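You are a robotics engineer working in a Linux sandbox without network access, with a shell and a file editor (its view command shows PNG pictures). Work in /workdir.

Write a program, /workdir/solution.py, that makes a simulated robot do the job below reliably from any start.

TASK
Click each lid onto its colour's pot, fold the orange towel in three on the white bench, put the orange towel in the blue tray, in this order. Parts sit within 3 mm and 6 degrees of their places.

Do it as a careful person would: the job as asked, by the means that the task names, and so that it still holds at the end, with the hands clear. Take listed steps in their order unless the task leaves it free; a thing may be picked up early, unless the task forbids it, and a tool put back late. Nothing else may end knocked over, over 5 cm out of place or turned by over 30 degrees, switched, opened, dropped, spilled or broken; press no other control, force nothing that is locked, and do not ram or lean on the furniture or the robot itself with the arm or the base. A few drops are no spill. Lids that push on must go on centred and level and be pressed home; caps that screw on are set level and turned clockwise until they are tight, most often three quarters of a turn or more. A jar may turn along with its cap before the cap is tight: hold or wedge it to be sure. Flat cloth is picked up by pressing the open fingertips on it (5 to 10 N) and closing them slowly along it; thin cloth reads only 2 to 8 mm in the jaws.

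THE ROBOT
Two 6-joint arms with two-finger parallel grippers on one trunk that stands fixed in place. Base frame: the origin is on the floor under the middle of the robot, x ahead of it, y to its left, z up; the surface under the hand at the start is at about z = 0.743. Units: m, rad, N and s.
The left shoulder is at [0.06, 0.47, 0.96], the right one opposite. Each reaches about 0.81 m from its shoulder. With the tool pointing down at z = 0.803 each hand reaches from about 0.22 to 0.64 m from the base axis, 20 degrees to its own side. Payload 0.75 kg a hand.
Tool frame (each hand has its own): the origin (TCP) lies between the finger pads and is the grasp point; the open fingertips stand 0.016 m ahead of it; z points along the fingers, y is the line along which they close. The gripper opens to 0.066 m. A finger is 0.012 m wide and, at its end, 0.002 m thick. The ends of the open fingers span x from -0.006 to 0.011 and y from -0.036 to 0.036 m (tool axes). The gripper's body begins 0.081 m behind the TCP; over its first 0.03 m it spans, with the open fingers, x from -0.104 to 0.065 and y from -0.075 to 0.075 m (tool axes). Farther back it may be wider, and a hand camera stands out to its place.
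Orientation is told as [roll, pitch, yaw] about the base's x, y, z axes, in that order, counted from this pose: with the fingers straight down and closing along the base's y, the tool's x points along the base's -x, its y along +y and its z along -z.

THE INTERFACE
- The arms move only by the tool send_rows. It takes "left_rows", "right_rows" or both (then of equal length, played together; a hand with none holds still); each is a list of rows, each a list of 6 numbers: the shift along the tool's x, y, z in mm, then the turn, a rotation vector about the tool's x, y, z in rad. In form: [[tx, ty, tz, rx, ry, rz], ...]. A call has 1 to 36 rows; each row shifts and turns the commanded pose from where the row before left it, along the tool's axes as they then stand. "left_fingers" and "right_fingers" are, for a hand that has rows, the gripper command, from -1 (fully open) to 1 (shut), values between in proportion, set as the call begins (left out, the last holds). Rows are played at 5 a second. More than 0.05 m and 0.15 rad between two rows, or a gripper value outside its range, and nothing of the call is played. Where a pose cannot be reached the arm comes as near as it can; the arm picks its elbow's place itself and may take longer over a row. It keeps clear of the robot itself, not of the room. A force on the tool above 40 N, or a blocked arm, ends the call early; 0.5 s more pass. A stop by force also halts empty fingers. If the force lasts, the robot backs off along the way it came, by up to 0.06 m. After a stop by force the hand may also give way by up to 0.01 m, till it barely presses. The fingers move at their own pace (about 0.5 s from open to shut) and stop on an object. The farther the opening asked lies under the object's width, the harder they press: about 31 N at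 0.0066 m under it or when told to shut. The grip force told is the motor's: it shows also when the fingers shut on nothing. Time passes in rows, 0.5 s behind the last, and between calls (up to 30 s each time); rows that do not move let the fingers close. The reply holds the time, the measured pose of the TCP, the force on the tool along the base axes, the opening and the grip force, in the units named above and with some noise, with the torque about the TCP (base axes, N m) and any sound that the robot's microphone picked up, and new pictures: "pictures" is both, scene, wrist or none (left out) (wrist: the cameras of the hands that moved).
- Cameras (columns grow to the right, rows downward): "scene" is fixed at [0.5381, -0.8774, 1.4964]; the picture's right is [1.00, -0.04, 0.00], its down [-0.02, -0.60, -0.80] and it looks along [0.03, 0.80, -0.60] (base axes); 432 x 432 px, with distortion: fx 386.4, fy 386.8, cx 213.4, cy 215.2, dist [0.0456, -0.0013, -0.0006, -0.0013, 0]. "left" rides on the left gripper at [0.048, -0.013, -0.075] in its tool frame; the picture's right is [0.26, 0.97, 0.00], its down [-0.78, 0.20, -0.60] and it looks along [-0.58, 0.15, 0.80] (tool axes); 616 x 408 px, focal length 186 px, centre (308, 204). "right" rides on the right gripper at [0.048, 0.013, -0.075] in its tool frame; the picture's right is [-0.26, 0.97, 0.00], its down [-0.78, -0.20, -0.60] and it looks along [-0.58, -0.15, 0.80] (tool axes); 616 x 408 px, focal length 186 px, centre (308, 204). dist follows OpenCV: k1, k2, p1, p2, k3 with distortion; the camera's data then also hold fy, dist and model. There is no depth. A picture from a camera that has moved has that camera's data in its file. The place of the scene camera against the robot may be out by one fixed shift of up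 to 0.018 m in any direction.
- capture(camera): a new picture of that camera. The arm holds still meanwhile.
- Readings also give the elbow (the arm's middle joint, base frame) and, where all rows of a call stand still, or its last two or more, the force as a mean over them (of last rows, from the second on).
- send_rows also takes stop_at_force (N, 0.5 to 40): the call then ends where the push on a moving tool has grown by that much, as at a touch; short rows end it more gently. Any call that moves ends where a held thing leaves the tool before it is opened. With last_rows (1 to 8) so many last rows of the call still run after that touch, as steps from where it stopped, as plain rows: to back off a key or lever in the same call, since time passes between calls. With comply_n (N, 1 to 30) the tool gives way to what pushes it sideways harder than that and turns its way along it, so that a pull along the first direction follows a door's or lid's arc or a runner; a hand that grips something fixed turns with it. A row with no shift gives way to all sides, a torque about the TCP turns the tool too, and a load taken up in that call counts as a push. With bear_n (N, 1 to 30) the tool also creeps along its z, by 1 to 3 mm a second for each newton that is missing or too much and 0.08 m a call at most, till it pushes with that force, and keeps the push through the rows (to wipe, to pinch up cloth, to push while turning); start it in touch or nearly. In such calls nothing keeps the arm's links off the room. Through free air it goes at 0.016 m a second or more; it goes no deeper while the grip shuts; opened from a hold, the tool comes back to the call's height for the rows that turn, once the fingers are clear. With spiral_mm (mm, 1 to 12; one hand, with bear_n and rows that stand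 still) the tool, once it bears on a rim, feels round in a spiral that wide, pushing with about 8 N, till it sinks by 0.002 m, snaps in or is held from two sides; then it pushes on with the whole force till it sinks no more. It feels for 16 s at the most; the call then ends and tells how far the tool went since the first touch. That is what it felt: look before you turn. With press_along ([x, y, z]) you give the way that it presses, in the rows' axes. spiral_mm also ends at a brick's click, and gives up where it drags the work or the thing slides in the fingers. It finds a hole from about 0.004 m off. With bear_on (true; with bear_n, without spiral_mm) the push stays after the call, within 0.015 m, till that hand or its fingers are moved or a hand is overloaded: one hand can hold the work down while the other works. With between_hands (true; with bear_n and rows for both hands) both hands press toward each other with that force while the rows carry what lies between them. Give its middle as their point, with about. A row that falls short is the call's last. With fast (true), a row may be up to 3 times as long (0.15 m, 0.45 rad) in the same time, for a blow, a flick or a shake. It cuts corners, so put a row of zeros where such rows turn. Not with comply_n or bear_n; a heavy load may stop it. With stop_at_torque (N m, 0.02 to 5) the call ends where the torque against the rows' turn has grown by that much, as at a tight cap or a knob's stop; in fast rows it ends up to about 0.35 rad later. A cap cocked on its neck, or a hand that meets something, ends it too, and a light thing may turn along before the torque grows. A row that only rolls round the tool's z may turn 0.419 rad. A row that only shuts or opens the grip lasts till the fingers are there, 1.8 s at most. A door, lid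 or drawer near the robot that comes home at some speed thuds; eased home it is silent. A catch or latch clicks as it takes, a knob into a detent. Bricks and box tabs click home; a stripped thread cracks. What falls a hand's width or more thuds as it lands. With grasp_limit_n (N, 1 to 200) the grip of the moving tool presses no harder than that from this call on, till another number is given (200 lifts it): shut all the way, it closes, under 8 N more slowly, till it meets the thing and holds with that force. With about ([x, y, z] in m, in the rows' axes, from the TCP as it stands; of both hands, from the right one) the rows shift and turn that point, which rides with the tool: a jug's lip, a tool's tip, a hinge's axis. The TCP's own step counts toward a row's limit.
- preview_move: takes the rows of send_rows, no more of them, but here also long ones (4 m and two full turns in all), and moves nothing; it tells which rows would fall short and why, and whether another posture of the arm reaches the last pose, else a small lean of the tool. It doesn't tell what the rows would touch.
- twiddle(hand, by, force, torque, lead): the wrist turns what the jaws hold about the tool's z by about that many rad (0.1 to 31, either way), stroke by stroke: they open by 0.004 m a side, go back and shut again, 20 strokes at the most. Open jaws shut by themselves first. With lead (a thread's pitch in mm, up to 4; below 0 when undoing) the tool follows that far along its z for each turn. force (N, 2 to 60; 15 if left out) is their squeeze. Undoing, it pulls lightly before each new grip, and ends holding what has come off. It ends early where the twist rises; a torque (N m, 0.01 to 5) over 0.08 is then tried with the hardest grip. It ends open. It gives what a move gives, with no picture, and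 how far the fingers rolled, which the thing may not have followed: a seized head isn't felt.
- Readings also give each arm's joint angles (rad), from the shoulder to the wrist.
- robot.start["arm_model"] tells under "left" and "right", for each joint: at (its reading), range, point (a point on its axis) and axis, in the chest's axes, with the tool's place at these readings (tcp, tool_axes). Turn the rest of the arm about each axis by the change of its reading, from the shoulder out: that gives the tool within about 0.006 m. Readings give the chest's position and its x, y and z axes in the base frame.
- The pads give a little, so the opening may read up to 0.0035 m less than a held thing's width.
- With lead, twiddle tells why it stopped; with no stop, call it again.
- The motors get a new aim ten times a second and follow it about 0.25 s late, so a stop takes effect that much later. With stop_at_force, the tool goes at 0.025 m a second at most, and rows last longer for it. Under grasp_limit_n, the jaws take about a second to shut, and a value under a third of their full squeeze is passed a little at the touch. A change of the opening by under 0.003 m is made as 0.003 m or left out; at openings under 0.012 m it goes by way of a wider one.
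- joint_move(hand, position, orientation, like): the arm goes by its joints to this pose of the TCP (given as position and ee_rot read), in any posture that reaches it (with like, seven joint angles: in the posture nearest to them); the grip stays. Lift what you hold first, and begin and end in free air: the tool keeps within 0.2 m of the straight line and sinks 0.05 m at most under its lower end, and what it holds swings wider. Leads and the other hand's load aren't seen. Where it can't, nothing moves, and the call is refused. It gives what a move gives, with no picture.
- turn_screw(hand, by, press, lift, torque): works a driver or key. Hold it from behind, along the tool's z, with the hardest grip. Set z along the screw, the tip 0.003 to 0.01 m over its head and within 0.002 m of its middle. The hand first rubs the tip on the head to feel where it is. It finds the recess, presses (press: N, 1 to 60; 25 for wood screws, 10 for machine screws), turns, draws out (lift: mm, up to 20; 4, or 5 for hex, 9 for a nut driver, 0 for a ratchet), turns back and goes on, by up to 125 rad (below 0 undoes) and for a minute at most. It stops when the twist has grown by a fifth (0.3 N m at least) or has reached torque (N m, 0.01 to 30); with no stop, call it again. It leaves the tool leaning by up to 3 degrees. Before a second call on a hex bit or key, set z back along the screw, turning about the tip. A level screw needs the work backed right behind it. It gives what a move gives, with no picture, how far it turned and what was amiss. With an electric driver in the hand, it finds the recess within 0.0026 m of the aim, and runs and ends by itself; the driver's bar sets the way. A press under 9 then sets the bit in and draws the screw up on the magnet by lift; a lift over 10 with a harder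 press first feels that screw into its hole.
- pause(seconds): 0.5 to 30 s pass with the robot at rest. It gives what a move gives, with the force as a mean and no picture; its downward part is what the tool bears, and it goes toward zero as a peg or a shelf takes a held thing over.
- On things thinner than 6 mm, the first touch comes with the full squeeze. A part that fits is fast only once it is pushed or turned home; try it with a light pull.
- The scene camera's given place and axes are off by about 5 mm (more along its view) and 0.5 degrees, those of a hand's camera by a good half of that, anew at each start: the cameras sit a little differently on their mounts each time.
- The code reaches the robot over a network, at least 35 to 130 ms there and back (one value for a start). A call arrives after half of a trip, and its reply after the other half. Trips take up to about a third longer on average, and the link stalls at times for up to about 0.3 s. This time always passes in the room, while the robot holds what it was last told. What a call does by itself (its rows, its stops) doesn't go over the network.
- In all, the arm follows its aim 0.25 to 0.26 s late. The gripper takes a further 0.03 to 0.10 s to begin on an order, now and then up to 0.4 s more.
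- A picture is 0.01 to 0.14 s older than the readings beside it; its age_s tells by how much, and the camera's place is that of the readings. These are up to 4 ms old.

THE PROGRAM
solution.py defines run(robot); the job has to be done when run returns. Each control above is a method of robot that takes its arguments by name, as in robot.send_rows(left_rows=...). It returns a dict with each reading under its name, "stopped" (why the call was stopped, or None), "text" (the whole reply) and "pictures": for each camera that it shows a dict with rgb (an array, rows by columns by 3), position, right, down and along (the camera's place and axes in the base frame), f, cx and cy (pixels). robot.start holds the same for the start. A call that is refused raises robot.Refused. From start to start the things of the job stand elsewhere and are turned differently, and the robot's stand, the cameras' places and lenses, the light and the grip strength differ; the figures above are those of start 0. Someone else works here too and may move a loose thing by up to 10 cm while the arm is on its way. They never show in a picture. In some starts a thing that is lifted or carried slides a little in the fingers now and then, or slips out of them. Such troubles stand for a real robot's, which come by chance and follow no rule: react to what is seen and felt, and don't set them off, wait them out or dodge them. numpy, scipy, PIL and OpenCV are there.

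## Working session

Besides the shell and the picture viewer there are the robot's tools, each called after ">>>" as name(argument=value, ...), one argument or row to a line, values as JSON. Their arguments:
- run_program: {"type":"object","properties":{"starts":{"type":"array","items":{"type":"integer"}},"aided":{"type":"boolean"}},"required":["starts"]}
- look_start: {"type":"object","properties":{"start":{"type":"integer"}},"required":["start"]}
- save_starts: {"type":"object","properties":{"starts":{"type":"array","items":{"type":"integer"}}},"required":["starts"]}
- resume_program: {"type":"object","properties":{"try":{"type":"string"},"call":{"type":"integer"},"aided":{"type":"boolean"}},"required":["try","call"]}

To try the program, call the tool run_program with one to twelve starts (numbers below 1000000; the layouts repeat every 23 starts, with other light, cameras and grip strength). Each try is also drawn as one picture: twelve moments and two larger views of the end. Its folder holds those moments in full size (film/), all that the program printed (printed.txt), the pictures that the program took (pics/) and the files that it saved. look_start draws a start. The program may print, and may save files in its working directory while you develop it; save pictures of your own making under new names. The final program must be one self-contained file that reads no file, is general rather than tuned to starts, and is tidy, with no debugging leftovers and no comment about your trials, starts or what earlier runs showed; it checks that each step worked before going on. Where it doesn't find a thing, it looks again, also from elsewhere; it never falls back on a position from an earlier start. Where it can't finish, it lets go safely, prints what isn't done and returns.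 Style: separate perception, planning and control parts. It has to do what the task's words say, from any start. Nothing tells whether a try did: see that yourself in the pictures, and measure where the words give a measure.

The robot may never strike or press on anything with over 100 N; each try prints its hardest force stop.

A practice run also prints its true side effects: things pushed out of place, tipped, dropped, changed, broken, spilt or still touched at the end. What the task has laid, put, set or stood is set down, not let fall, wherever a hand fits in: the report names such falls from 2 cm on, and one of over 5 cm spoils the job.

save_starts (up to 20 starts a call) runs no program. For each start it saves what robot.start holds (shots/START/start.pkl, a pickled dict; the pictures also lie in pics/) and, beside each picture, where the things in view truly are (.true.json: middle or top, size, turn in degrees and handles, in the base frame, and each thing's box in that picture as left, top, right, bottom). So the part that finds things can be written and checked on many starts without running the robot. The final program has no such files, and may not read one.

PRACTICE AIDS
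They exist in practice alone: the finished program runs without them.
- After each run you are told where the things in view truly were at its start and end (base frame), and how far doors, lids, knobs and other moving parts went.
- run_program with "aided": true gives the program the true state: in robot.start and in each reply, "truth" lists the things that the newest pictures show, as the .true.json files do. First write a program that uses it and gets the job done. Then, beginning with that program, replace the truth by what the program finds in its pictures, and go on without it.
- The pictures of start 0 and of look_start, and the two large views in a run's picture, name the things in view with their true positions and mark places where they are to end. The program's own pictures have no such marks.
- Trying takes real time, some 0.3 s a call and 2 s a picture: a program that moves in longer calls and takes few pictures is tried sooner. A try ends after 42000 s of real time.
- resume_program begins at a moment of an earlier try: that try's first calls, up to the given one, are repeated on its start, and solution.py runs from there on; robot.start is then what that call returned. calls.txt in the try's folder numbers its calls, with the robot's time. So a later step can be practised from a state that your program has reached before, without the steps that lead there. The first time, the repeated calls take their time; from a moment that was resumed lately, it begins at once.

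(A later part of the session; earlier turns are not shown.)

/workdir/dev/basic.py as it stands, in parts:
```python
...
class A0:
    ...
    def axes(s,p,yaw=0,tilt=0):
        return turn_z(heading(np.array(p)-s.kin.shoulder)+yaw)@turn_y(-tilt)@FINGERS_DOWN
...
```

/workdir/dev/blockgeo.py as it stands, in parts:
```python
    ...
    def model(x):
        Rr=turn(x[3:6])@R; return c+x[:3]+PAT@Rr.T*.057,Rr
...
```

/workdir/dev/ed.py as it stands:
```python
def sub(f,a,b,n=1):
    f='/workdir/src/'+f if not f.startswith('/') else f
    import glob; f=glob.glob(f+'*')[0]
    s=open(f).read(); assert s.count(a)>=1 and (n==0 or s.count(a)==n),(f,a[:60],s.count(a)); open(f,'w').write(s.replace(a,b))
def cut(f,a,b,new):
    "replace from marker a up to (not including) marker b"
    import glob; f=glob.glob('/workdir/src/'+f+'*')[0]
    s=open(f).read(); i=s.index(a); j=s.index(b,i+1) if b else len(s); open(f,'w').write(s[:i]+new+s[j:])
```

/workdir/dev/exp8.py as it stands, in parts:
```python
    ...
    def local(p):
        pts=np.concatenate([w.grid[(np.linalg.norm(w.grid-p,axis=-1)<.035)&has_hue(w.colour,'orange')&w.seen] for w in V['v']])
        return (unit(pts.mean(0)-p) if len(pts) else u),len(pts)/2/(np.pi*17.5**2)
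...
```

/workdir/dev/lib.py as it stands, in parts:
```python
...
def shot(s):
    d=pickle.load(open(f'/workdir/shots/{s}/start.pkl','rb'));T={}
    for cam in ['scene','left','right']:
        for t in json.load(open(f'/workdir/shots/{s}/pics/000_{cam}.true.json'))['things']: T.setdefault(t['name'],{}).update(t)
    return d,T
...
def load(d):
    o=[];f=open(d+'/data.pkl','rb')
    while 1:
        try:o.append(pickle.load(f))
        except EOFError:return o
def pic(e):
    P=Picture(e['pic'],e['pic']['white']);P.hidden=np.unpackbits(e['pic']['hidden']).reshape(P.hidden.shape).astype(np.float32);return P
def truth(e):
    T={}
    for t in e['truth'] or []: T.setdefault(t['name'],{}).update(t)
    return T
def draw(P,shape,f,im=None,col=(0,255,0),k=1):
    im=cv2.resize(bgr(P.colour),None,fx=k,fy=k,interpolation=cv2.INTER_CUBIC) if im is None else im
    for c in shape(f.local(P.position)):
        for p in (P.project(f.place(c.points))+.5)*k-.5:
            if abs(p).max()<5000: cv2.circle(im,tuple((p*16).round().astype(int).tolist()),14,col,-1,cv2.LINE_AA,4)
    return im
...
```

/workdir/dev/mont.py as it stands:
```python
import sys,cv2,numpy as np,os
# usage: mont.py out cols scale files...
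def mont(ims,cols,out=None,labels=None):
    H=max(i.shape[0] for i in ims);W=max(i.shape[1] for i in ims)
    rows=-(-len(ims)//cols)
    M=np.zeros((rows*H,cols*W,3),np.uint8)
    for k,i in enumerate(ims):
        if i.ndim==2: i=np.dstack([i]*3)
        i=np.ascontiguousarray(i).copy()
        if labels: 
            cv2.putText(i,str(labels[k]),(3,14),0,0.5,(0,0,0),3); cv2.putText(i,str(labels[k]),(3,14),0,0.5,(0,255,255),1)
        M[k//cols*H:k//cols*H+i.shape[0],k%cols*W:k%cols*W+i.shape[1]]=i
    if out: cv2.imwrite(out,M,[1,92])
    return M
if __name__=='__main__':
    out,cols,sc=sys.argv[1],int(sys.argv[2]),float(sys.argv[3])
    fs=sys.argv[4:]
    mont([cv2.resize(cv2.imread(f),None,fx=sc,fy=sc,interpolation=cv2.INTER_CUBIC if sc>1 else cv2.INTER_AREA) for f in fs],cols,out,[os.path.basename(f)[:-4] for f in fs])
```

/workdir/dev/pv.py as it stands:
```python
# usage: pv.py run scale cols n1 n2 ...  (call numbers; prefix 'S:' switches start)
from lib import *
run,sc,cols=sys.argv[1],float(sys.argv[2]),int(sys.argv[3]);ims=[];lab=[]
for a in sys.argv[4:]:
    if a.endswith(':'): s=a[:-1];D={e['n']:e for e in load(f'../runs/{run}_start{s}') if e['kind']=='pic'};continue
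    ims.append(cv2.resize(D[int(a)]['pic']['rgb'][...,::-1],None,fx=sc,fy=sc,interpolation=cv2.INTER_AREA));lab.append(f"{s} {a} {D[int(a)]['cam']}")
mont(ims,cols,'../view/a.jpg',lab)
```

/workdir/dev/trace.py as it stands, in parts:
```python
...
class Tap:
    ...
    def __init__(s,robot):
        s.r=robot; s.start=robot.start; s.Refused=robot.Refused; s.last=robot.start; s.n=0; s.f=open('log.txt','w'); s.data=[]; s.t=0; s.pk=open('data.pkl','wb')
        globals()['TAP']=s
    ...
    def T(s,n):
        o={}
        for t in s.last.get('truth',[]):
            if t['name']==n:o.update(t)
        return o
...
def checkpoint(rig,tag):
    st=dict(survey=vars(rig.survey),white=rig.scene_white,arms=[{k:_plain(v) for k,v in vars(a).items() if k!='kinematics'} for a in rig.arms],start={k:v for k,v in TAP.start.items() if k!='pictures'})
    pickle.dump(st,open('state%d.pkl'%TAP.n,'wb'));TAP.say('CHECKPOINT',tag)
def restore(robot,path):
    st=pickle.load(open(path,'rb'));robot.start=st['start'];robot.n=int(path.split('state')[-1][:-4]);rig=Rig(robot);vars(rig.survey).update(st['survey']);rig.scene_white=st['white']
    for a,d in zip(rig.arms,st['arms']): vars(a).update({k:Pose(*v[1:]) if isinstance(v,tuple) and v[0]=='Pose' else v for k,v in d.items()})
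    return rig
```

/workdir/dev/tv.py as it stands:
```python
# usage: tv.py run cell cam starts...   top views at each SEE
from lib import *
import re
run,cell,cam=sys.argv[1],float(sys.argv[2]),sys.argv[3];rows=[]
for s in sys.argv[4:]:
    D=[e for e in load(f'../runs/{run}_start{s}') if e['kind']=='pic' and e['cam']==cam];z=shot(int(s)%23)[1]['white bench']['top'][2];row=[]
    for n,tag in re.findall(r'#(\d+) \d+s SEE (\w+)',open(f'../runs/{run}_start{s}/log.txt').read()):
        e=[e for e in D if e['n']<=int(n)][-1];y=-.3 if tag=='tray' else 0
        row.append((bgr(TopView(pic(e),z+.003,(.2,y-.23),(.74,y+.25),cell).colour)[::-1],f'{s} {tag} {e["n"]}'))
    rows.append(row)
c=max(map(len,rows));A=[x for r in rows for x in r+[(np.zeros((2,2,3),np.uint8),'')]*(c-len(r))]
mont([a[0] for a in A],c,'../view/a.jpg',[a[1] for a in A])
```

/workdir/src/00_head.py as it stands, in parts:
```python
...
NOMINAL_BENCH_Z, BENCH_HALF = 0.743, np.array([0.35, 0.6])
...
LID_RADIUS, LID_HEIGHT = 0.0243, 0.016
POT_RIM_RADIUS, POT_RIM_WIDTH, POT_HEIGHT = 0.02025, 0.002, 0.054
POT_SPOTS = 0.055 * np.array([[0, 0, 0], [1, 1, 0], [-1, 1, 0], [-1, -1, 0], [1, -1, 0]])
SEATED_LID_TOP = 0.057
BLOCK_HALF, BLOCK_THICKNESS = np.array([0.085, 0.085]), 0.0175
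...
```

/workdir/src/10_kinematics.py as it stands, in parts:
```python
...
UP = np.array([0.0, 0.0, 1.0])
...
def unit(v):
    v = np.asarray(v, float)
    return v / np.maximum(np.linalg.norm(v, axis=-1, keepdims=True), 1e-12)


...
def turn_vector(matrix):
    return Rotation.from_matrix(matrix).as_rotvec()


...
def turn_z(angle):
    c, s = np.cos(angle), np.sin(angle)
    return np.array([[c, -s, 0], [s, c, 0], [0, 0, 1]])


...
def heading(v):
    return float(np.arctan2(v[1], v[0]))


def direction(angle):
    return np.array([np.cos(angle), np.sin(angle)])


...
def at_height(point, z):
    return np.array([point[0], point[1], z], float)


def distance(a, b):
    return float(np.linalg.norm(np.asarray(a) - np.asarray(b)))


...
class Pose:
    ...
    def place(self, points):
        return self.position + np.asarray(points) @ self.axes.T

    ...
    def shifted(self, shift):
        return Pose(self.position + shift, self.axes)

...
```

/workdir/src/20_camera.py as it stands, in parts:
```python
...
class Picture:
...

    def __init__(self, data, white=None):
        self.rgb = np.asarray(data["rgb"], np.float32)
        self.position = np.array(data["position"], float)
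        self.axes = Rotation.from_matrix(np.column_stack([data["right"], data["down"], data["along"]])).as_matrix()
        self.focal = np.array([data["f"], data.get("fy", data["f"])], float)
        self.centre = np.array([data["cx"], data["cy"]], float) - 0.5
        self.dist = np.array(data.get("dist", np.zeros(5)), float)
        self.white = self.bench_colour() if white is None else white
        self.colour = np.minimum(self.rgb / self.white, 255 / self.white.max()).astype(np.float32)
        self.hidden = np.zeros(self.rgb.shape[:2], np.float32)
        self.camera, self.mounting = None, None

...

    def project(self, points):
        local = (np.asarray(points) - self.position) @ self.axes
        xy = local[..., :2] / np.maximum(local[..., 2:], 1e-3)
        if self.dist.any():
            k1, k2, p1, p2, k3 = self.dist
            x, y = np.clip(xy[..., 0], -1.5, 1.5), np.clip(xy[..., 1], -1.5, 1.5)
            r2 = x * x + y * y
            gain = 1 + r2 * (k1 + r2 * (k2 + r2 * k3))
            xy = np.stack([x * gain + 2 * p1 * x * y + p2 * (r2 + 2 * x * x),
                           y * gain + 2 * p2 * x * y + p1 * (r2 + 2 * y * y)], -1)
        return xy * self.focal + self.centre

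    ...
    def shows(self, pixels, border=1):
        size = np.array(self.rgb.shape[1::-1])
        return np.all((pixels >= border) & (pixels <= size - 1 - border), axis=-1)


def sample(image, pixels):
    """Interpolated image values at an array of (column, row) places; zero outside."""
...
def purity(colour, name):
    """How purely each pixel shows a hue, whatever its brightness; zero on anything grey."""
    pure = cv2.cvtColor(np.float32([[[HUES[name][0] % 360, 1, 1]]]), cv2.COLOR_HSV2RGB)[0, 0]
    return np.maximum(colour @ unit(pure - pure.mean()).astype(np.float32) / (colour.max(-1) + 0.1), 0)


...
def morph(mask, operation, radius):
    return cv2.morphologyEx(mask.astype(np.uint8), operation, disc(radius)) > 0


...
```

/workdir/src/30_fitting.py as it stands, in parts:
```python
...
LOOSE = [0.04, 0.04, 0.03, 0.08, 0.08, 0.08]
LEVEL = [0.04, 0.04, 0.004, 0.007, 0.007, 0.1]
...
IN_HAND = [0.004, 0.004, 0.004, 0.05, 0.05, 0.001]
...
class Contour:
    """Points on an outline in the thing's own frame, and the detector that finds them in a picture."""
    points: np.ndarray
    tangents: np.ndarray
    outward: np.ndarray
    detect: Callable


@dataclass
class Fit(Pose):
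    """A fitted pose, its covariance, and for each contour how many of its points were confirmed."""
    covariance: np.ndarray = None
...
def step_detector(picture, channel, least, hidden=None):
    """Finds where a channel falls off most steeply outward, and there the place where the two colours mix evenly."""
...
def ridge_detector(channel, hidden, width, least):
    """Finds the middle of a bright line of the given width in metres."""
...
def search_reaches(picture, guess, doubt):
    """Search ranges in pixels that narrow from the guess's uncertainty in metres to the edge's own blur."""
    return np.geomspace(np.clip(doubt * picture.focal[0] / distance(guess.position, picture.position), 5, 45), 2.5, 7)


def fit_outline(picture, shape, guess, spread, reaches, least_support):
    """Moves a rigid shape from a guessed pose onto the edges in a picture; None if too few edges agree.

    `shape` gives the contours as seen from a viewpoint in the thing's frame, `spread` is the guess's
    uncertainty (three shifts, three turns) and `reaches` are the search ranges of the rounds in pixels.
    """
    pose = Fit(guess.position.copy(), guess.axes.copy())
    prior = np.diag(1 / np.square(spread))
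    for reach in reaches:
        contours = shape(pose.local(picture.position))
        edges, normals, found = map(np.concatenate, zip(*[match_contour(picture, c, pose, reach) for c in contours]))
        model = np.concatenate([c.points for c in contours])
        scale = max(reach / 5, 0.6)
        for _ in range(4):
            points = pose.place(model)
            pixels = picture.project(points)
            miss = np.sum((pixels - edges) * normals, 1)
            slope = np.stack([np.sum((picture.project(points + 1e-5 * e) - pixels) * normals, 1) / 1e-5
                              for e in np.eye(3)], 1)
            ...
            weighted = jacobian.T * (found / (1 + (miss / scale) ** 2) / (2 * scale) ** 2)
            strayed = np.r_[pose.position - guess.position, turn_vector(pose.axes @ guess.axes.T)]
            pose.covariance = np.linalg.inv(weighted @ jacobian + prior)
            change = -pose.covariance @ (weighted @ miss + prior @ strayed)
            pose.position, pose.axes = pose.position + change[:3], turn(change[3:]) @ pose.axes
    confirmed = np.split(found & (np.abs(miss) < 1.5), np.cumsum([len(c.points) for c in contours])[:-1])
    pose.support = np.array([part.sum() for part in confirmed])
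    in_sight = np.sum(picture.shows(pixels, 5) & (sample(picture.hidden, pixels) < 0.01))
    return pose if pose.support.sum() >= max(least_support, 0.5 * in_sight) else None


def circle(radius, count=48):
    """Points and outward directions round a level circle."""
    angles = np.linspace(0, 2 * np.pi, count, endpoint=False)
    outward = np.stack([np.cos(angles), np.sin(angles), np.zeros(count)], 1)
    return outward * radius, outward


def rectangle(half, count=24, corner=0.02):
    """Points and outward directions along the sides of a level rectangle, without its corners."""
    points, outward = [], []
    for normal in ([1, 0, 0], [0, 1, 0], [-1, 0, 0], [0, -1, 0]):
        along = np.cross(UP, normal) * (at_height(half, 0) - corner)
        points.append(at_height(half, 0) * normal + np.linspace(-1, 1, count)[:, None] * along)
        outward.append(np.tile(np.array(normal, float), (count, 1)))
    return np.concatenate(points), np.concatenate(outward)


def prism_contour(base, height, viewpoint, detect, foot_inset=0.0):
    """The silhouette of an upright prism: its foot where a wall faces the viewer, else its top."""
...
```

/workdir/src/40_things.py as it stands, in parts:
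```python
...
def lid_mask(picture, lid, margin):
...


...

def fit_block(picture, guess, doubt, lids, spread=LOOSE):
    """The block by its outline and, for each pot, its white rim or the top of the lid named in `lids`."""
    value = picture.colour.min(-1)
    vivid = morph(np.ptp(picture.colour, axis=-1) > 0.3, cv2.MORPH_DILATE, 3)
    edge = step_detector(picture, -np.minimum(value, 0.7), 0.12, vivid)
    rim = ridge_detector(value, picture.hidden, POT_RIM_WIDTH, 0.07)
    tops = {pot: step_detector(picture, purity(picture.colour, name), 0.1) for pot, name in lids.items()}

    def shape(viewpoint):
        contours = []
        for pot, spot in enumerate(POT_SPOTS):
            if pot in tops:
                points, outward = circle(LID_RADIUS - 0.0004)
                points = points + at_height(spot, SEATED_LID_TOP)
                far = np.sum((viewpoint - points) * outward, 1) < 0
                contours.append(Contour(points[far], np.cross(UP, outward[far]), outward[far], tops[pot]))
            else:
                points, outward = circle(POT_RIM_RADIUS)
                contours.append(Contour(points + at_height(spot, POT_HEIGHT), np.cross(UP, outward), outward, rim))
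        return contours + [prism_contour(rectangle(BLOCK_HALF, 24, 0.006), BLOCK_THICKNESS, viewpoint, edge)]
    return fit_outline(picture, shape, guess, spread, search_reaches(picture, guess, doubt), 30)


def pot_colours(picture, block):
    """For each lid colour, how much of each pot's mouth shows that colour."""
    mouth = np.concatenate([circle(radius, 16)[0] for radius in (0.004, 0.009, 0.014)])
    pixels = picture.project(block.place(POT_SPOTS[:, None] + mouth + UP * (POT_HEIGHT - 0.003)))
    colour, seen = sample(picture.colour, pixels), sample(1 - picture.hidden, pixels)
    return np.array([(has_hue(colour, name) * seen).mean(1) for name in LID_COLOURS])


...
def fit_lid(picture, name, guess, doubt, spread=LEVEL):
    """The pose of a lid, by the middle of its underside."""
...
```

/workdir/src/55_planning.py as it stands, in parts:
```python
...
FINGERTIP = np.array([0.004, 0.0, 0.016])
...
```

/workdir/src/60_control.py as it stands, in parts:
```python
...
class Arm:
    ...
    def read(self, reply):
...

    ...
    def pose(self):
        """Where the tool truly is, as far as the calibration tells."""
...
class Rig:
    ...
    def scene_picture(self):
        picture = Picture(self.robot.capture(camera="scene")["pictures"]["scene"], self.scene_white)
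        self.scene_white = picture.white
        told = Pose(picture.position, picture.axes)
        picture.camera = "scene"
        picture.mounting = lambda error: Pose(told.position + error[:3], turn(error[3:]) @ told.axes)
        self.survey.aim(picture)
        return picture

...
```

```bash
cd /workdir
for s in 4 15 8 10 5 16 6; do echo "== $s"; sed '/SEE/,$d' runs/013_start$s/log.txt | grep -v "lift_off False" | sed -E 's/^#([0-9]+) [0-9]+s/\1/; s/Pose\[[^]]*\] Pose/ /; s/TEXT heard: //; s/> lift_off/CAP/; s/ +/ /g' | cut -c1-110 | tr '\n' '|' ; echo; done
```

```text
== 4
7 > find_block|10 CAP red|18 > find_block|42 thud|
== 15
7 > find_block|10 CAP red|19 > find_block|45 thud|
== 8
6 > find_block|9 CAP red|17 > hook red [-0.004 -0.002 0.024]|19 < hook False|21 > hook red [-0.001 -0.001 0.023]|27 < hook True|34 snap|35 CAP yellow|43 > hook yellow [0.004 0. 0.02 ]|49 < hook True|56 snap|57 CAP green|65 > hook green [ 0.001 -0.001 0.021]|67 < hook False|69 > hook green [ 0.001 -0. 0.021]|77 < hook True|84 snap|85 CAP blue|93 > hook blue [ 0.001 -0. 0.02 ]|99 < hook True|105 snap|106 CAP purple|116 > find_block|122 > find_block|128 > find_block|134 > find_block|138 > put_back purple|140 CAP purple|148 > find_block|154 > find_block|160 > find_block|166 > hook purple [-0.005 -0. 0.021]|171 < hook False|171 > put_back purple|173 CAP purple|181 > find_block|187 > find_block|193 > find_block|199 > hook purple [-0.004 -0. 0.022]|203 < hook False|203 > put_back purple|205 CAP purple|213 > find_block|219 > find_block|225 > find_block|231 > find_block|235 > put_back purple|
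== 10
7 > find_block|10 CAP red|18 > hook red [ 0.002 -0. 0.02 ]|24 < hook True|32 snap|33 CAP yellow|50 CAP green|58 > hook green [ 0.004 -0. 0.021]|64 < hook True|73 snap|74 CAP blue|82 > hook blue [ 0.005 -0. 0.018]|88 < hook True|95 snap|96 CAP purple|105 > hook purple [-0.003 -0.001 0.022]|114 < hook True|121 snap|122 CAP yellow|133 CAP yellow|144 CAP yellow|
== 5
7 > find_block|10 CAP red|18 > hook red [0.003 0. 0.021]|21 snap|24 < hook True|24 CAP yellow|32 > hook yellow [0.003 0. 0.021]|34 < hook False|36 > hook yellow [0.002 0. 0.021]|38 < hook False|40 > hook yellow [0.003 0. 0.022]|42 < hook False|44 > hook yellow [0.002 0. 0.022]|47 < hook False|47 > put_back yellow|49 CAP green|57 > hook green [ 0.005 -0. 0.022]|63 < hook True|69 snap|70 CAP blue|78 > hook blue [0.004 0. 0.021]|84 < hook True|91 snap|92 CAP purple|102 > hook purple [ 0.003 -0. 0.02 ]|104 < hook False|106 > hook purple [ 0.003 -0. 0.02 ]|109 < hook False|111 > hook purple [ 0.002 -0.001 0.02 ]|113 < hook False|115 > hook purple [ 0.002 -0.001 0.02 ]|121 < hook True|129 snap|130 CAP yellow|139 > hook yellow [-0.002 -0. 0.022]|145 < hook True|152 snap|
== 16
7 > find_block|10 CAP red|30 > find_block|35 > find_block|43 > hook red [-0.005 -0. 0.02 ]|46 < hook False|48 > find_block|54 > put_back red|56 CAP yellow|64 > hook yellow [-0.003 -0. 0.021]|73 < hook True|80 snap|81 CAP green|89 > hook green [ 0.003 -0. 0.02 ]|96 < hook True|101 snap|102 CAP blue|111 > hook blue [ 0.002 -0. 0.021]|120 < hook True|128 snap|129 CAP purple|137 > hook purple [ 0.001 -0. 0.018]|146 < hook True|154 snap|155 CAP red|163 > hook red [-0.005 -0. 0.02 ]|171 < hook True|178 snap|
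== 6
7 > find_block|10 CAP red|28 > hook red [ 0.004 -0. 0.021]|34 < hook True|40 snap|41 CAP yellow|49 > hook yellow [0.005 0. 0.02 ]|55 < hook True|62 snap|63 CAP green|71 > find_block|91 > hook green [ 0.003 -0. 0.023]|98 < hook True|106 snap|107 CAP blue|116 > hook blue [0.006 0. 0.023]|119 snap|122 < hook True|122 CAP purple|130 > hook purple [ 0.002 -0. 0.022]|136 < hook True|141 snap|
```

```bash
cd /workdir/dev && python3 -c "
from lib import *
for s,a,b in((4,10,30),(15,10,30),(10,33,50),(8,112,125),(16,10,36),(6,70,91)):print(s,[e['n'] for e in load(f'../runs/013_start{s}') if e['kind']=='pic' and a<e['n']<b])"; python3 pv.py 013 .62 5 4: 18 21 15: 19 22 10: 35 8: 116 119 166 17 16: 30 43 6: 71 5: 32 40 102
```

```text
4 [12, 18, 19, 21, 22, 24, 26, 28]
15 [12, 19, 20, 22, 23, 25, 27, 29]
10 [34, 35, 37, 39, 40, 41, 43, 45, 47, 49]
8 [116, 117, 118, 120, 122, 123, 124]
16 [12, 20, 21, 22, 24, 30, 31, 33, 35]
6 [71, 72, 73, 75, 77, 79, 81, 83, 85, 87, 89]Traceback (most recent call last):
  File "/workdir/dev/pv.py", line 6, in <module>
    ims.append(cv2.resize(D[int(a)]['pic']['rgb'][...,::-1],None,fx=sc,fy=sc,interpolation=cv2.INTER_AREA));lab.append(f"{s} {a} {D[int(a)]['cam']}")
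                          ~^^^^^^^^
KeyError: 119
```

```bash
cd /workdir/dev && python3 pv.py 013 .62 5 4: 18 21 15: 19 22 10: 37 8: 116 118 166 17 16: 30 43 6: 71 5: 32 40 102
```

```text
(no output)
```

View /workdir/view/a.jpg

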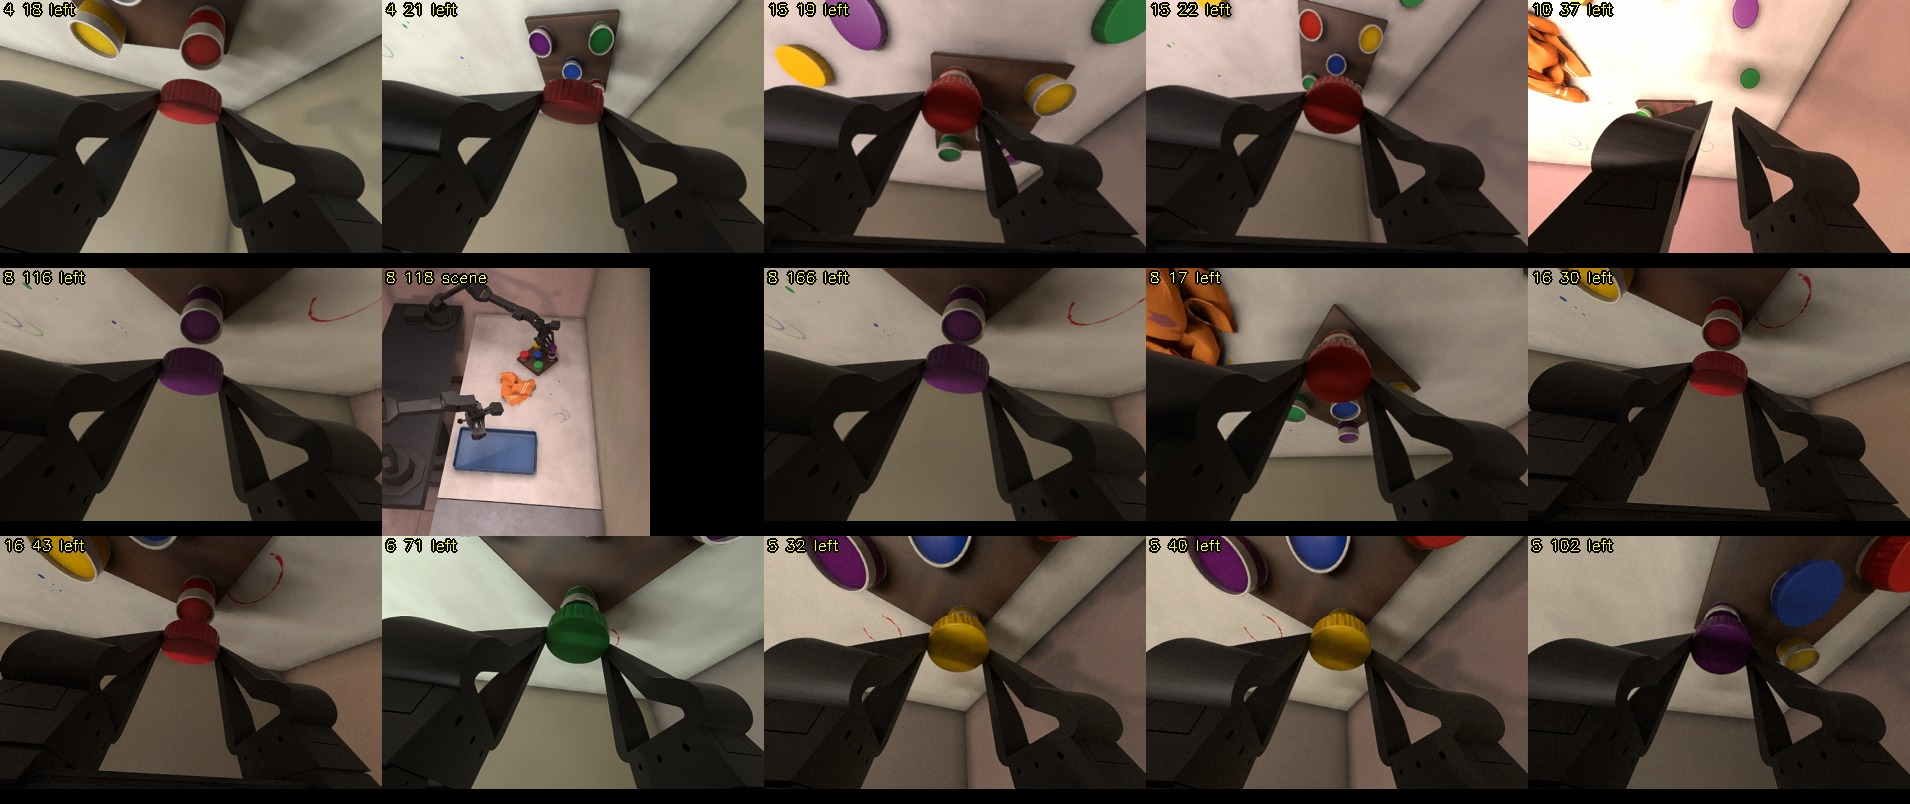

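```bash
cd /workdir/dev && cat > t_hook.py <<'E'
from lib import *
import re
def norm(P):
    lv=np.clip(np.percentile(P.colour[:200].min(-1),90),.4,1.5);P.colour=(P.colour/lv).astype(np.float32);return lv
for s in (1,2,3,5,6,8,9,10,11,16):
    D={e['n']:e for e in load(f'../runs/013_start{s}')};on=[]
    for n,name,res in re.findall(r'#(\d+) \d+s > hook (\w+).*?< hook (\w+)',open(f'../runs/013_start{s}/log.txt').read(),re.S):
        e=D[int(n)];P=pic(e);T=truth(e);tool=Pose(*e['pose']);b=T['paint pot block'];l=T.get(name+' pot lid')
        level=turn_z(heading(np.cross(tool.axes[:,1],UP)))
        lid=fit_lid(P,name,Pose(tool.place(FINGERTIP)-UP*.0045,level),.007,IN_HAND)
        rim=np.array([float(x) for x in re.search(r'#%s \d+s > hook \w+ Pose\[(.*?)\]'%n,open(f'../runs/013_start{s}/log.txt').read()).group(1).split()])
        B=Pose(np.array(b['centre'])-UP*.027,turn_z(np.radians(b['yaw'])));R=B.place(POT_SPOTS+UP*POT_HEIGHT);tr=R[np.argmin(np.linalg.norm(R-rim,axis=1))]
        if l is None: continue
        tl=np.array(l['centre'])-UP*.008
        if res=='False' or s in(5,8,16): print(s,n,name,res,'tilt %d'%np.degrees(np.arccos(-tool.axes[2,2])),'relerr',(((rim-lid.position)-(tr-tl))@level*1000).round(1),'liderr',((lid.position-tl)@level*1000).round(),'lidtilt',l.get('tilt'),np.degrees(turn_vector(level.T@lid.axes))[:2].round(),'grip',(lid.local(tool.place(FINGERTIP))*1000).round(1))
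E
python3 t_hook.py
```

```text
5 18 red True tilt 3 relerr [ 0.3 -0.3 -0.5] liderr [-9.  3. -2.] lidtilt 0 [ 0. -0.] grip [ 0.4 -0.   4.5]
5 32 yellow False tilt 7 relerr [-0.7 -1.4 -0.1] liderr [-5.  8. -2.] lidtilt 0 [1. 0.] grip [ 1.1 -0.   4.8]
5 36 yellow False tilt 7 relerr [ 0.4 -0.6 -0.1] liderr [-4.  7. -2.] lidtilt 1 [1. 1.] grip [ 0.9 -0.1  5.1]
5 40 yellow False tilt 7 relerr [ 0.8 -0.7  0.9] liderr [-4.  7. -3.] lidtilt 6 [0. 3.] grip [ 1.9 -0.   5.2]
5 44 yellow False tilt 8 relerr [0.2 0.1 1.4] liderr [-3.  7. -3.] lidtilt 6 [1. 4.] grip [ 1.2 -0.   5.6]
5 57 green True tilt 3 relerr [ 0.5  0.4 -0.8] liderr [-6. -2. -3.] lidtilt 0 [-0. -1.] grip [ 1.4 -0.1  5.4]
5 78 blue True tilt 3 relerr [ 0.  -1.1 -0.1] liderr [-8. -2. -4.] lidtilt 1 [-0. -0.] grip [ 0.6 -0.1  4.3]
5 102 purple False tilt 4 relerr [0.5 0.5 0.1] liderr [-6. -1. -4.] lidtilt 0 [-0. -0.] grip [-0.1 -0.2  3.8]
5 106 purple False tilt 4 relerr [ 0.8 -0.8  0.9] liderr [-6. -0. -5.] lidtilt 0 [-0. -1.] grip [-0.  -0.1  3.8]
5 111 purple False tilt 3 relerr [ 0.4 -0.6 -0.4] liderr [-6. -2. -4.] lidtilt 0 [-1.  1.] grip [-0.4 -0.3  3.8]
5 115 purple True tilt 3 relerr [ 0.6 -0.8  0.3] liderr [-5. -2. -3.] lidtilt 0 [-1.  1.] grip [-0.3 -0.3  3.7]
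5 139 yellow True tilt 12 relerr [0. 1. 1.] liderr [-7. -3. -5.] lidtilt 1 [-0. -0.] grip [-2.3 -0.2  5.5]
8 17 red False tilt 4 relerr [-3.9 -1.7  2.8] liderr [ 8.  2. -4.] lidtilt 1 [-1.  5.] grip [-5.4 -1.4  7.9]
8 21 red True tilt 4 relerr [-2.8 -1.4  2.2] liderr [ 6.  1. -3.] lidtilt 1 [0. 2.] grip [-3.6 -0.8  7.1]
8 43 yellow True tilt 4 relerr [ 0.5  0.6 -1. ] liderr [ 3. -1.  0.] lidtilt 0 [ 1. -0.] grip [1.1 0.1 4.1]
8 65 green False tilt 16 relerr [ 0.3 -0.2 -0.1] liderr [ 3.  2. -1.] lidtilt 1 [-1.  0.] grip [ 1.6 -0.4  4.9]
8 69 green True tilt 16 relerr [ 0.5 -0.6 -0.6] liderr [ 3.  1. -1.] lidtilt 1 [-0. -0.] grip [ 2.  -0.2  4.7]
8 93 blue True tilt 8 relerr [0.9 0.4 0.4] liderr [ 4. -1. -1.] lidtilt 0 [-0.  0.] grip [-0.2 -0.3  3.3]
8 166 purple False tilt 35 relerr [-1.  -0.4  1. ] liderr [5. 2. 0.] lidtilt 1 [-0.  1.] grip [ 1.6 -0.3  5.5]
8 199 purple False tilt 34 relerr [ 0.4 -1.8  1.3] liderr [ 4.  2. -0.] lidtilt 2 [-0.  2.] grip [ 2.5 -0.4  6.4]
9 110 purple False tilt 3 relerr [ 0.5 -0.2  1.7] liderr [ 6. -1. -3.] lidtilt 0 [0. 1.] grip [ 2.9 -0.5  4.5]
16 43 red False tilt 31 relerr [-1.2 -0.6  0. ] liderr [ 5.  5. -0.] lidtilt 1 [-0.  1.] grip [ 0.2 -0.3  4.3]
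16 64 yellow True tilt 24 relerr [-1.6 -0.4  0.5] liderr [ 4.  6. -3.] lidtilt 0 [0. 0.] grip [-0.6 -0.4  4.7]
16 89 green True tilt 4 relerr [ 0.5 -0.3  0.1] liderr [ 3.  4. -2.] lidtilt 0 [ 1. -0.] grip [ 0.  -0.2  4. ]
16 111 blue True tilt 12 relerr [-0.8  0.1  0.3] liderr [ 4.  5. -2.] lidtilt 0 [-1. -0.] grip [ 1.6 -0.2  4.5]
16 137 purple True tilt 4 relerr [-0.1  0.4 -1.5] liderr [ 3.  5. -2.] lidtilt 0 [-1. -1.] grip [-2.1 -0.3  1.9]
16 163 red True tilt 32 relerr [-0.2  0.4 -0.9] liderr [ 5.  4. -2.] lidtilt 1 [0. 0.] grip [-0.1 -0.3  4.3]
```

```bash
cd /workdir/dev && cat > t.py <<'E'
from ed import *
cut('20_','''    def __init__(self, data, white=None):''','''    def project(self''','''    def __init__(self, data, usual_white=None):
        self.rgb = np.asarray(data["rgb"], np.float32)
        self.position = np.array(data["position"], float)
        self.axes = Rotation.from_matrix(np.column_stack([data["right"], data["down"], data["along"]])).as_matrix()
        self.focal = np.array([data["f"], data.get("fy", data["f"])], float)
        self.centre = np.array([data["cx"], data["cy"]], float) - 0.5
        self.dist = np.array(data.get("dist", np.zeros(5)), float)
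        self.white = self.bench_colour() if usual_white is None else usual_white * self.exposure(usual_white)
        self.colour = np.minimum(self.rgb / self.white, 255 / self.white.max()).astype(np.float32)
        self.hidden = np.zeros(self.rgb.shape[:2], np.float32)
        self.camera, self.mounting = None, None

    def bench_colour(self):
        """The colour that the white bench has in this picture."""
        x, y = np.meshgrid(np.linspace(0.33, 0.85, 60), np.linspace(-0.2, 0.55, 80))
        pixels = self.project(np.stack([x, y, np.full_like(x, NOMINAL_BENCH_Z)], -1).reshape(-1, 3))
        values = sample(self.rgb, pixels[self.shows(pixels)])
        floor = values.min(1)
        values = values[floor >= 0.7 * np.percentile(floor, 92)]
        unclipped = values[values.max(1) < 250]
        tint = np.median(unit(unclipped if len(unclipped) > 30 else values), axis=0)
        return tint * np.median(np.linalg.norm(values, axis=1))

    def exposure(self, usual_white):
        """How much brighter than usual the white things are in this picture."""
        colour = np.minimum(self.rgb[::3, ::3] / usual_white, 255 / usual_white.max())
        floor = colour.min(-1)
        greys = floor[(floor > 0.8 * colour.max(-1)) & (floor > 0.65 * np.percentile(floor, 98))]
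        return float(np.clip(np.percentile(greys, 70), 0.45, 1.6)) if len(greys) > 100 else 1.0

''')
sub('60_','''        self.scene_white = picture.white
''','''        self.scene_white = picture.white if self.scene_white is None else self.scene_white
''')
E
python3 t.py; cat > t_track.py <<'E'
from lib import *
import re
src=open('../src/30_fitting.py').read().replace('return pose if pose.support.sum() >= max(least_support, 0.5 * in_sight) else None','pose.ins=in_sight;return pose');exec(src)
ims=[];lab=[]
for s,n,name in((4,18,'red'),(15,19,'red'),(8,116,'purple'),(8,122,'purple'),(16,30,'red'),(16,35,'red'),(6,71,'green'),(16,48,'red')):
    e={e['n']:e for e in load(f'../runs/013_start{s}')}[n];P=pic(e);T=truth(e);tool=Pose(*e['pose']);b=shot(s)[1]['paint pot block']
    level=turn_z(heading(np.cross(tool.axes[:,1],UP)));lid=fit_lid(P,name,Pose(tool.place(FINGERTIP)-UP*.0045,level),.007,IN_HAND)
    P.hidden=np.maximum(P.hidden,lid_mask(P,lid,.002));B=Pose(np.array(b['centre'])-UP*.027+lid.position-(np.array(T[name+' pot lid']['centre'])-UP*.008),turn_z(np.radians(b['yaw'])))
    f=fit_block(P,B,.01,{},LEVEL);print(s,n,P.white/e['pic']['white'],f.support,f.ins,(f.position-B.position)*1000)
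    sh=lambda v:[Contour(circle(POT_RIM_RADIUS)[0]+at_height(p,POT_HEIGHT),0,0,0) for p in POT_SPOTS]+[prism_contour(rectangle(BLOCK_HALF,24,.006),BLOCK_THICKNESS,v,0)]
    ims.append(draw(P,sh,f)[:230,90:550]);lab.append(f'{s} {n}')
mont(ims,4,'../view/a.jpg',lab)
E
python3 t_track.py
```

```text
Traceback (most recent call last):
  File "/workdir/dev/t_track.py", line 9, in <module>
    f=fit_block(P,B,.01,{},LEVEL);print(s,n,P.white/e['pic']['white'],f.support,f.ins,(f.position-B.position)*1000)
                                                                      ^^^^^^^^^
AttributeError: 'NoneType' object has no attribute 'support'
```

```bash
cd /workdir/dev && sed -i 's/;exec(src)/;import lib;exec(src,vars(lib))/' t_track.py && python3 t_track.py
```

```text
4 18 [0.999 0.999 0.999] [ 4  0  0 19 19 15] 137 [-0.06  -0.578  0.724]
15 19 [1.082 1.082 1.082] [ 0 10  0 22  0 45] 156 [ 0.635  0.372 -0.531]
8 116 [1.023 1.023 1.023] [ 0  0 15  0  0 13] 70 [ 2.685 -1.946  1.381]
8 122 [0.962 0.962 0.962] [ 0  0 13  0  0 14] 67 [ 3.086 -1.88   0.98 ]
16 30 [0.952 0.952 0.952] [ 0  0  0  9 17 20] 98 [-1.225  0.575  0.61 ]
16 35 [1.007 1.007 1.007] [ 0  0  0 12 16 19] 98 [-1.663  0.38   0.597]
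6 71 [0.979 0.979 0.979] [ 0  0  2  0  0 22] 32 [ 1.232 -0.768  1.633]
16 48 [0.913 0.913 0.913] [ 0  0  0  9 16 19] 100 [-1.713  0.183  0.277]
```

View /workdir/view/a.jpg

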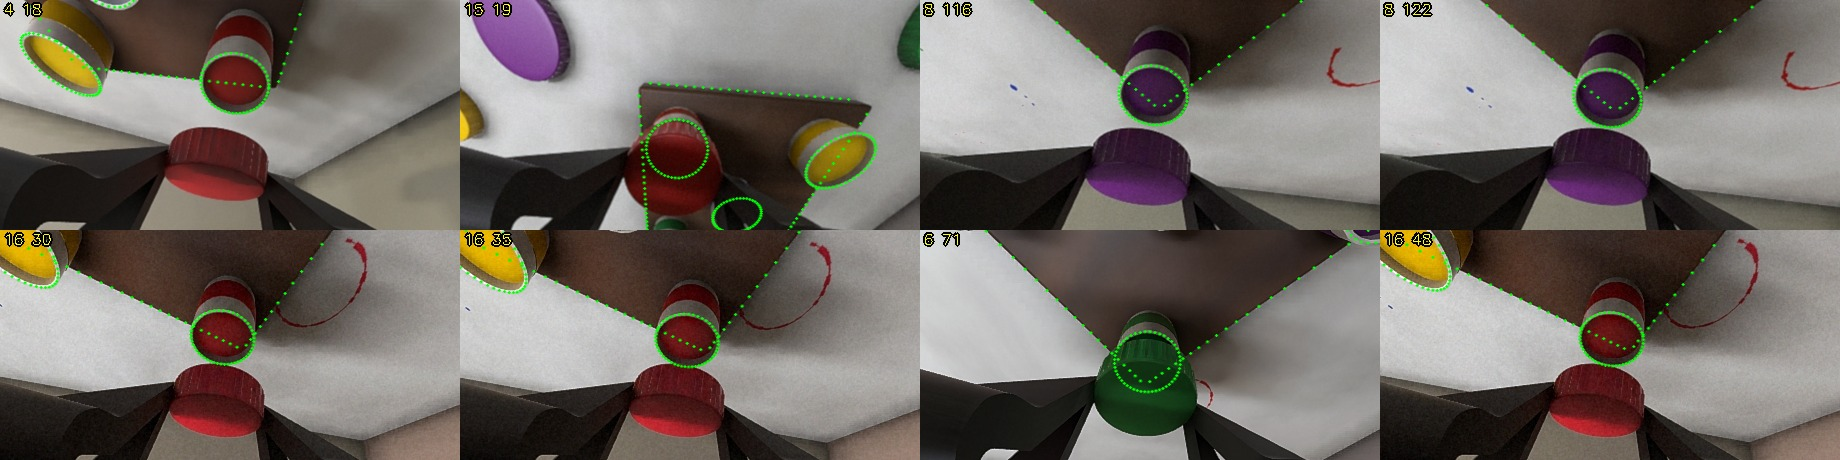

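```bash
cd /workdir/dev && cat > t.py <<'E'
from ed import *
cut('40_','''def fit_block(''','''def pot_colours''','''def fit_block(picture, guess, doubt, lids, spread=LOOSE):
    """The block by its outline and, for each pot, its white rim or the top of the lid named in `lids`."""
    value = picture.colour.min(-1)
    vivid = morph(np.ptp(picture.colour, axis=-1) > 0.3, cv2.MORPH_DILATE, 3)
    edge = step_detector(picture, -np.minimum(value, 0.7), 0.1, vivid)
    mouth = step_detector(picture, -np.minimum(value, 0.7), 0.1)
    rim = ridge_detector(value, picture.hidden, POT_RIM_WIDTH, 0.07)
    tops = {pot: step_detector(picture, purity(picture.colour, name), 0.1) for pot, name in lids.items()}

    def pot_contour(pot, viewpoint):
        spot = POT_SPOTS[pot]
        if pot in tops:
            top = ring(at_height(spot, SEATED_LID_TOP), LID_RADIUS - 0.0004, tops[pot])
            return top.part(np.sum((viewpoint - top.points) * top.outward, 1) < 0)
        if distance(viewpoint, at_height(spot, POT_HEIGHT)) < 0.17:
            return ring(at_height(spot, POT_HEIGHT), POT_RIM_RADIUS - POT_RIM_WIDTH / 2, mouth)
        return ring(at_height(spot, POT_HEIGHT), POT_RIM_RADIUS, rim)

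    def shape(viewpoint):
        outline = prism_contour(rectangle(BLOCK_HALF, 24, 0.006), BLOCK_THICKNESS, viewpoint, edge)
        rising = (viewpoint - outline.points) / (viewpoint - outline.points)[:, 2:]
        sight_lines = outline.points + np.linspace(0, POT_HEIGHT - BLOCK_THICKNESS, 5)[:, None, None] * rising
        past_pots = np.linalg.norm((sight_lines[:, :, None] - POT_SPOTS)[..., :2], axis=-1).min((0, 2)) > LID_RADIUS
        return [pot_contour(pot, viewpoint) for pot in range(len(POT_SPOTS))] + [outline.part(past_pots)]
    return fit_outline(picture, shape, guess, spread, search_reaches(picture, guess, doubt), 25)


''')
sub('30_','''    detect: Callable

''','''    detect: Callable

    def part(self, chosen):
        return Contour(self.points[chosen], self.tangents[chosen], self.outward[chosen], self.detect)

''')
sub('30_','''def rectangle(half''','''def ring(centre, radius, detect):
    points, outward = circle(radius)
    return Contour(centre + points, np.cross(UP, outward), outward, detect)


def rectangle(half''')
sub('30_','''        contours = shape(pose.local(picture.position))
''','''        contours = [contour for contour in shape(pose.local(picture.position)) if len(contour.points)]
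''')
E
python3 t.py; python3 t_track.py; cat > t_track2.py <<'E'
from lib import *
import re,lib
src=open('../src/30_fitting.py').read().replace('return pose if pose.support.sum() >= max(least_support, 0.5 * in_sight) else None','pose.ins=in_sight;return pose');exec(src,vars(lib))
rng=np.random.default_rng(0);E=[];W=[]
for s in (1,2,3,5,6,8,9,10,11,16):
    D={e['n']:e for e in load(f'../runs/013_start{s}')};on={};log=open(f'../runs/013_start{s}/log.txt').read()
    for n,name,res in re.findall(r'#(\d+) \d+s > hook (\w+).*?< hook (\w+)',log,re.S):
        e=D[int(n)];P=pic(e);T=truth(e);tool=Pose(*e['pose']);b=T['paint pot block'];l=T.get(name+' pot lid')
        level=turn_z(heading(np.cross(tool.axes[:,1],UP)));lid=fit_lid(P,name,Pose(tool.place(FINGERTIP)-UP*.0045,level),.007,IN_HAND);P.hidden=np.maximum(P.hidden,lid_mask(P,lid,.002))
        rim=np.array([float(x) for x in re.search(r'#%s \d+s > hook \w+ Pose\[(.*?)\]'%n,log).group(1).split()])
        B=Pose(np.array(b['centre'])-UP*.027+lid.position-(np.array(l['centre'])-UP*.008),turn_z(np.radians(b['yaw'])));R=B.place(POT_SPOTS+UP*POT_HEIGHT);k=np.argmin(np.linalg.norm(R-rim,axis=1))
        f=fit_block(P,B.shifted(rng.normal(0,[.003,.003,.001])),.01,on,LEVEL);er=(f.place(POT_SPOTS[k]+UP*POT_HEIGHT)-R[k])@level*1000;E.append([*er,f.support.sum()/f.ins,f.support.sum()])
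        if abs(er).max()>2 or E[-1][3]<.55:print(s,n,name,np.array(E[-1]))
        for t in range(3):
            g=fit_block(P,B.shifted(at_height(direction(rng.uniform(0,7))*rng.uniform(.02,.1),0)),.01,on,LEVEL)
            if distance(g.position,B.position)>.006:W.append((round(g.support.sum()/max(g.ins,1),2),int(g.support.sum())))
        if res=='True':on[k]=name
E=np.array(E);print(len(E),E.mean(0),E.std(0));print(np.array(sorted(W)[-10:]).T)
E
python3 t_track2.py
```

```text
4 18 [0.999 0.999 0.999] [ 0  0  0 19 45 15] 113 [-0.086 -0.435  0.847]
15 19 [1.082 1.082 1.082] [ 0 11  0 48  0 41] 138 [ 0.615  0.511 -0.513]
8 116 [1.023 1.023 1.023] [ 0  0 42  0  0 16] 60 [ 2.86  -2.069  1.108]
8 122 [0.962 0.962 0.962] [ 0  0 39  0  0 17] 59 [ 3.047 -1.865  1.105]
16 30 [0.952 0.952 0.952] [ 0  0  0 24 34 19] 83 [-1.142  0.549  0.486]
16 35 [1.007 1.007 1.007] [ 0  0  0 26 35 18] 82 [-1.578  0.377  0.519]
6 71 [0.979 0.979 0.979] [ 0  0  5  0  0 23] 30 [ 1.143 -0.775  1.733]
16 48 [0.913 0.913 0.913] [ 0  0  0 26 35 19] 84 [-1.62   0.085  0.207]
1 108 purple [ -5.337  -0.445   4.613   0.943 100.   ]
8 17 red [ -4.125  -1.781   3.385   0.721 119.   ]
8 21 red [ -2.223  -1.018   1.803   0.731 117.   ]
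9 62 green [ 2.549  0.483 -1.243  0.738 93.   ]
11 35 yellow [  2.952   0.575  -1.503   0.678 103.   ]
61 [ 0.195 -0.055  0.401  0.887 84.934] [ 1.245  0.524  1.034  0.11  24.646]
[[ 0.23  0.24  0.27  0.3   0.3   0.31  0.34  0.35  0.36  0.5 ]
 [33.    8.   45.   32.   45.   45.   49.   17.   32.   53.  ]]
```

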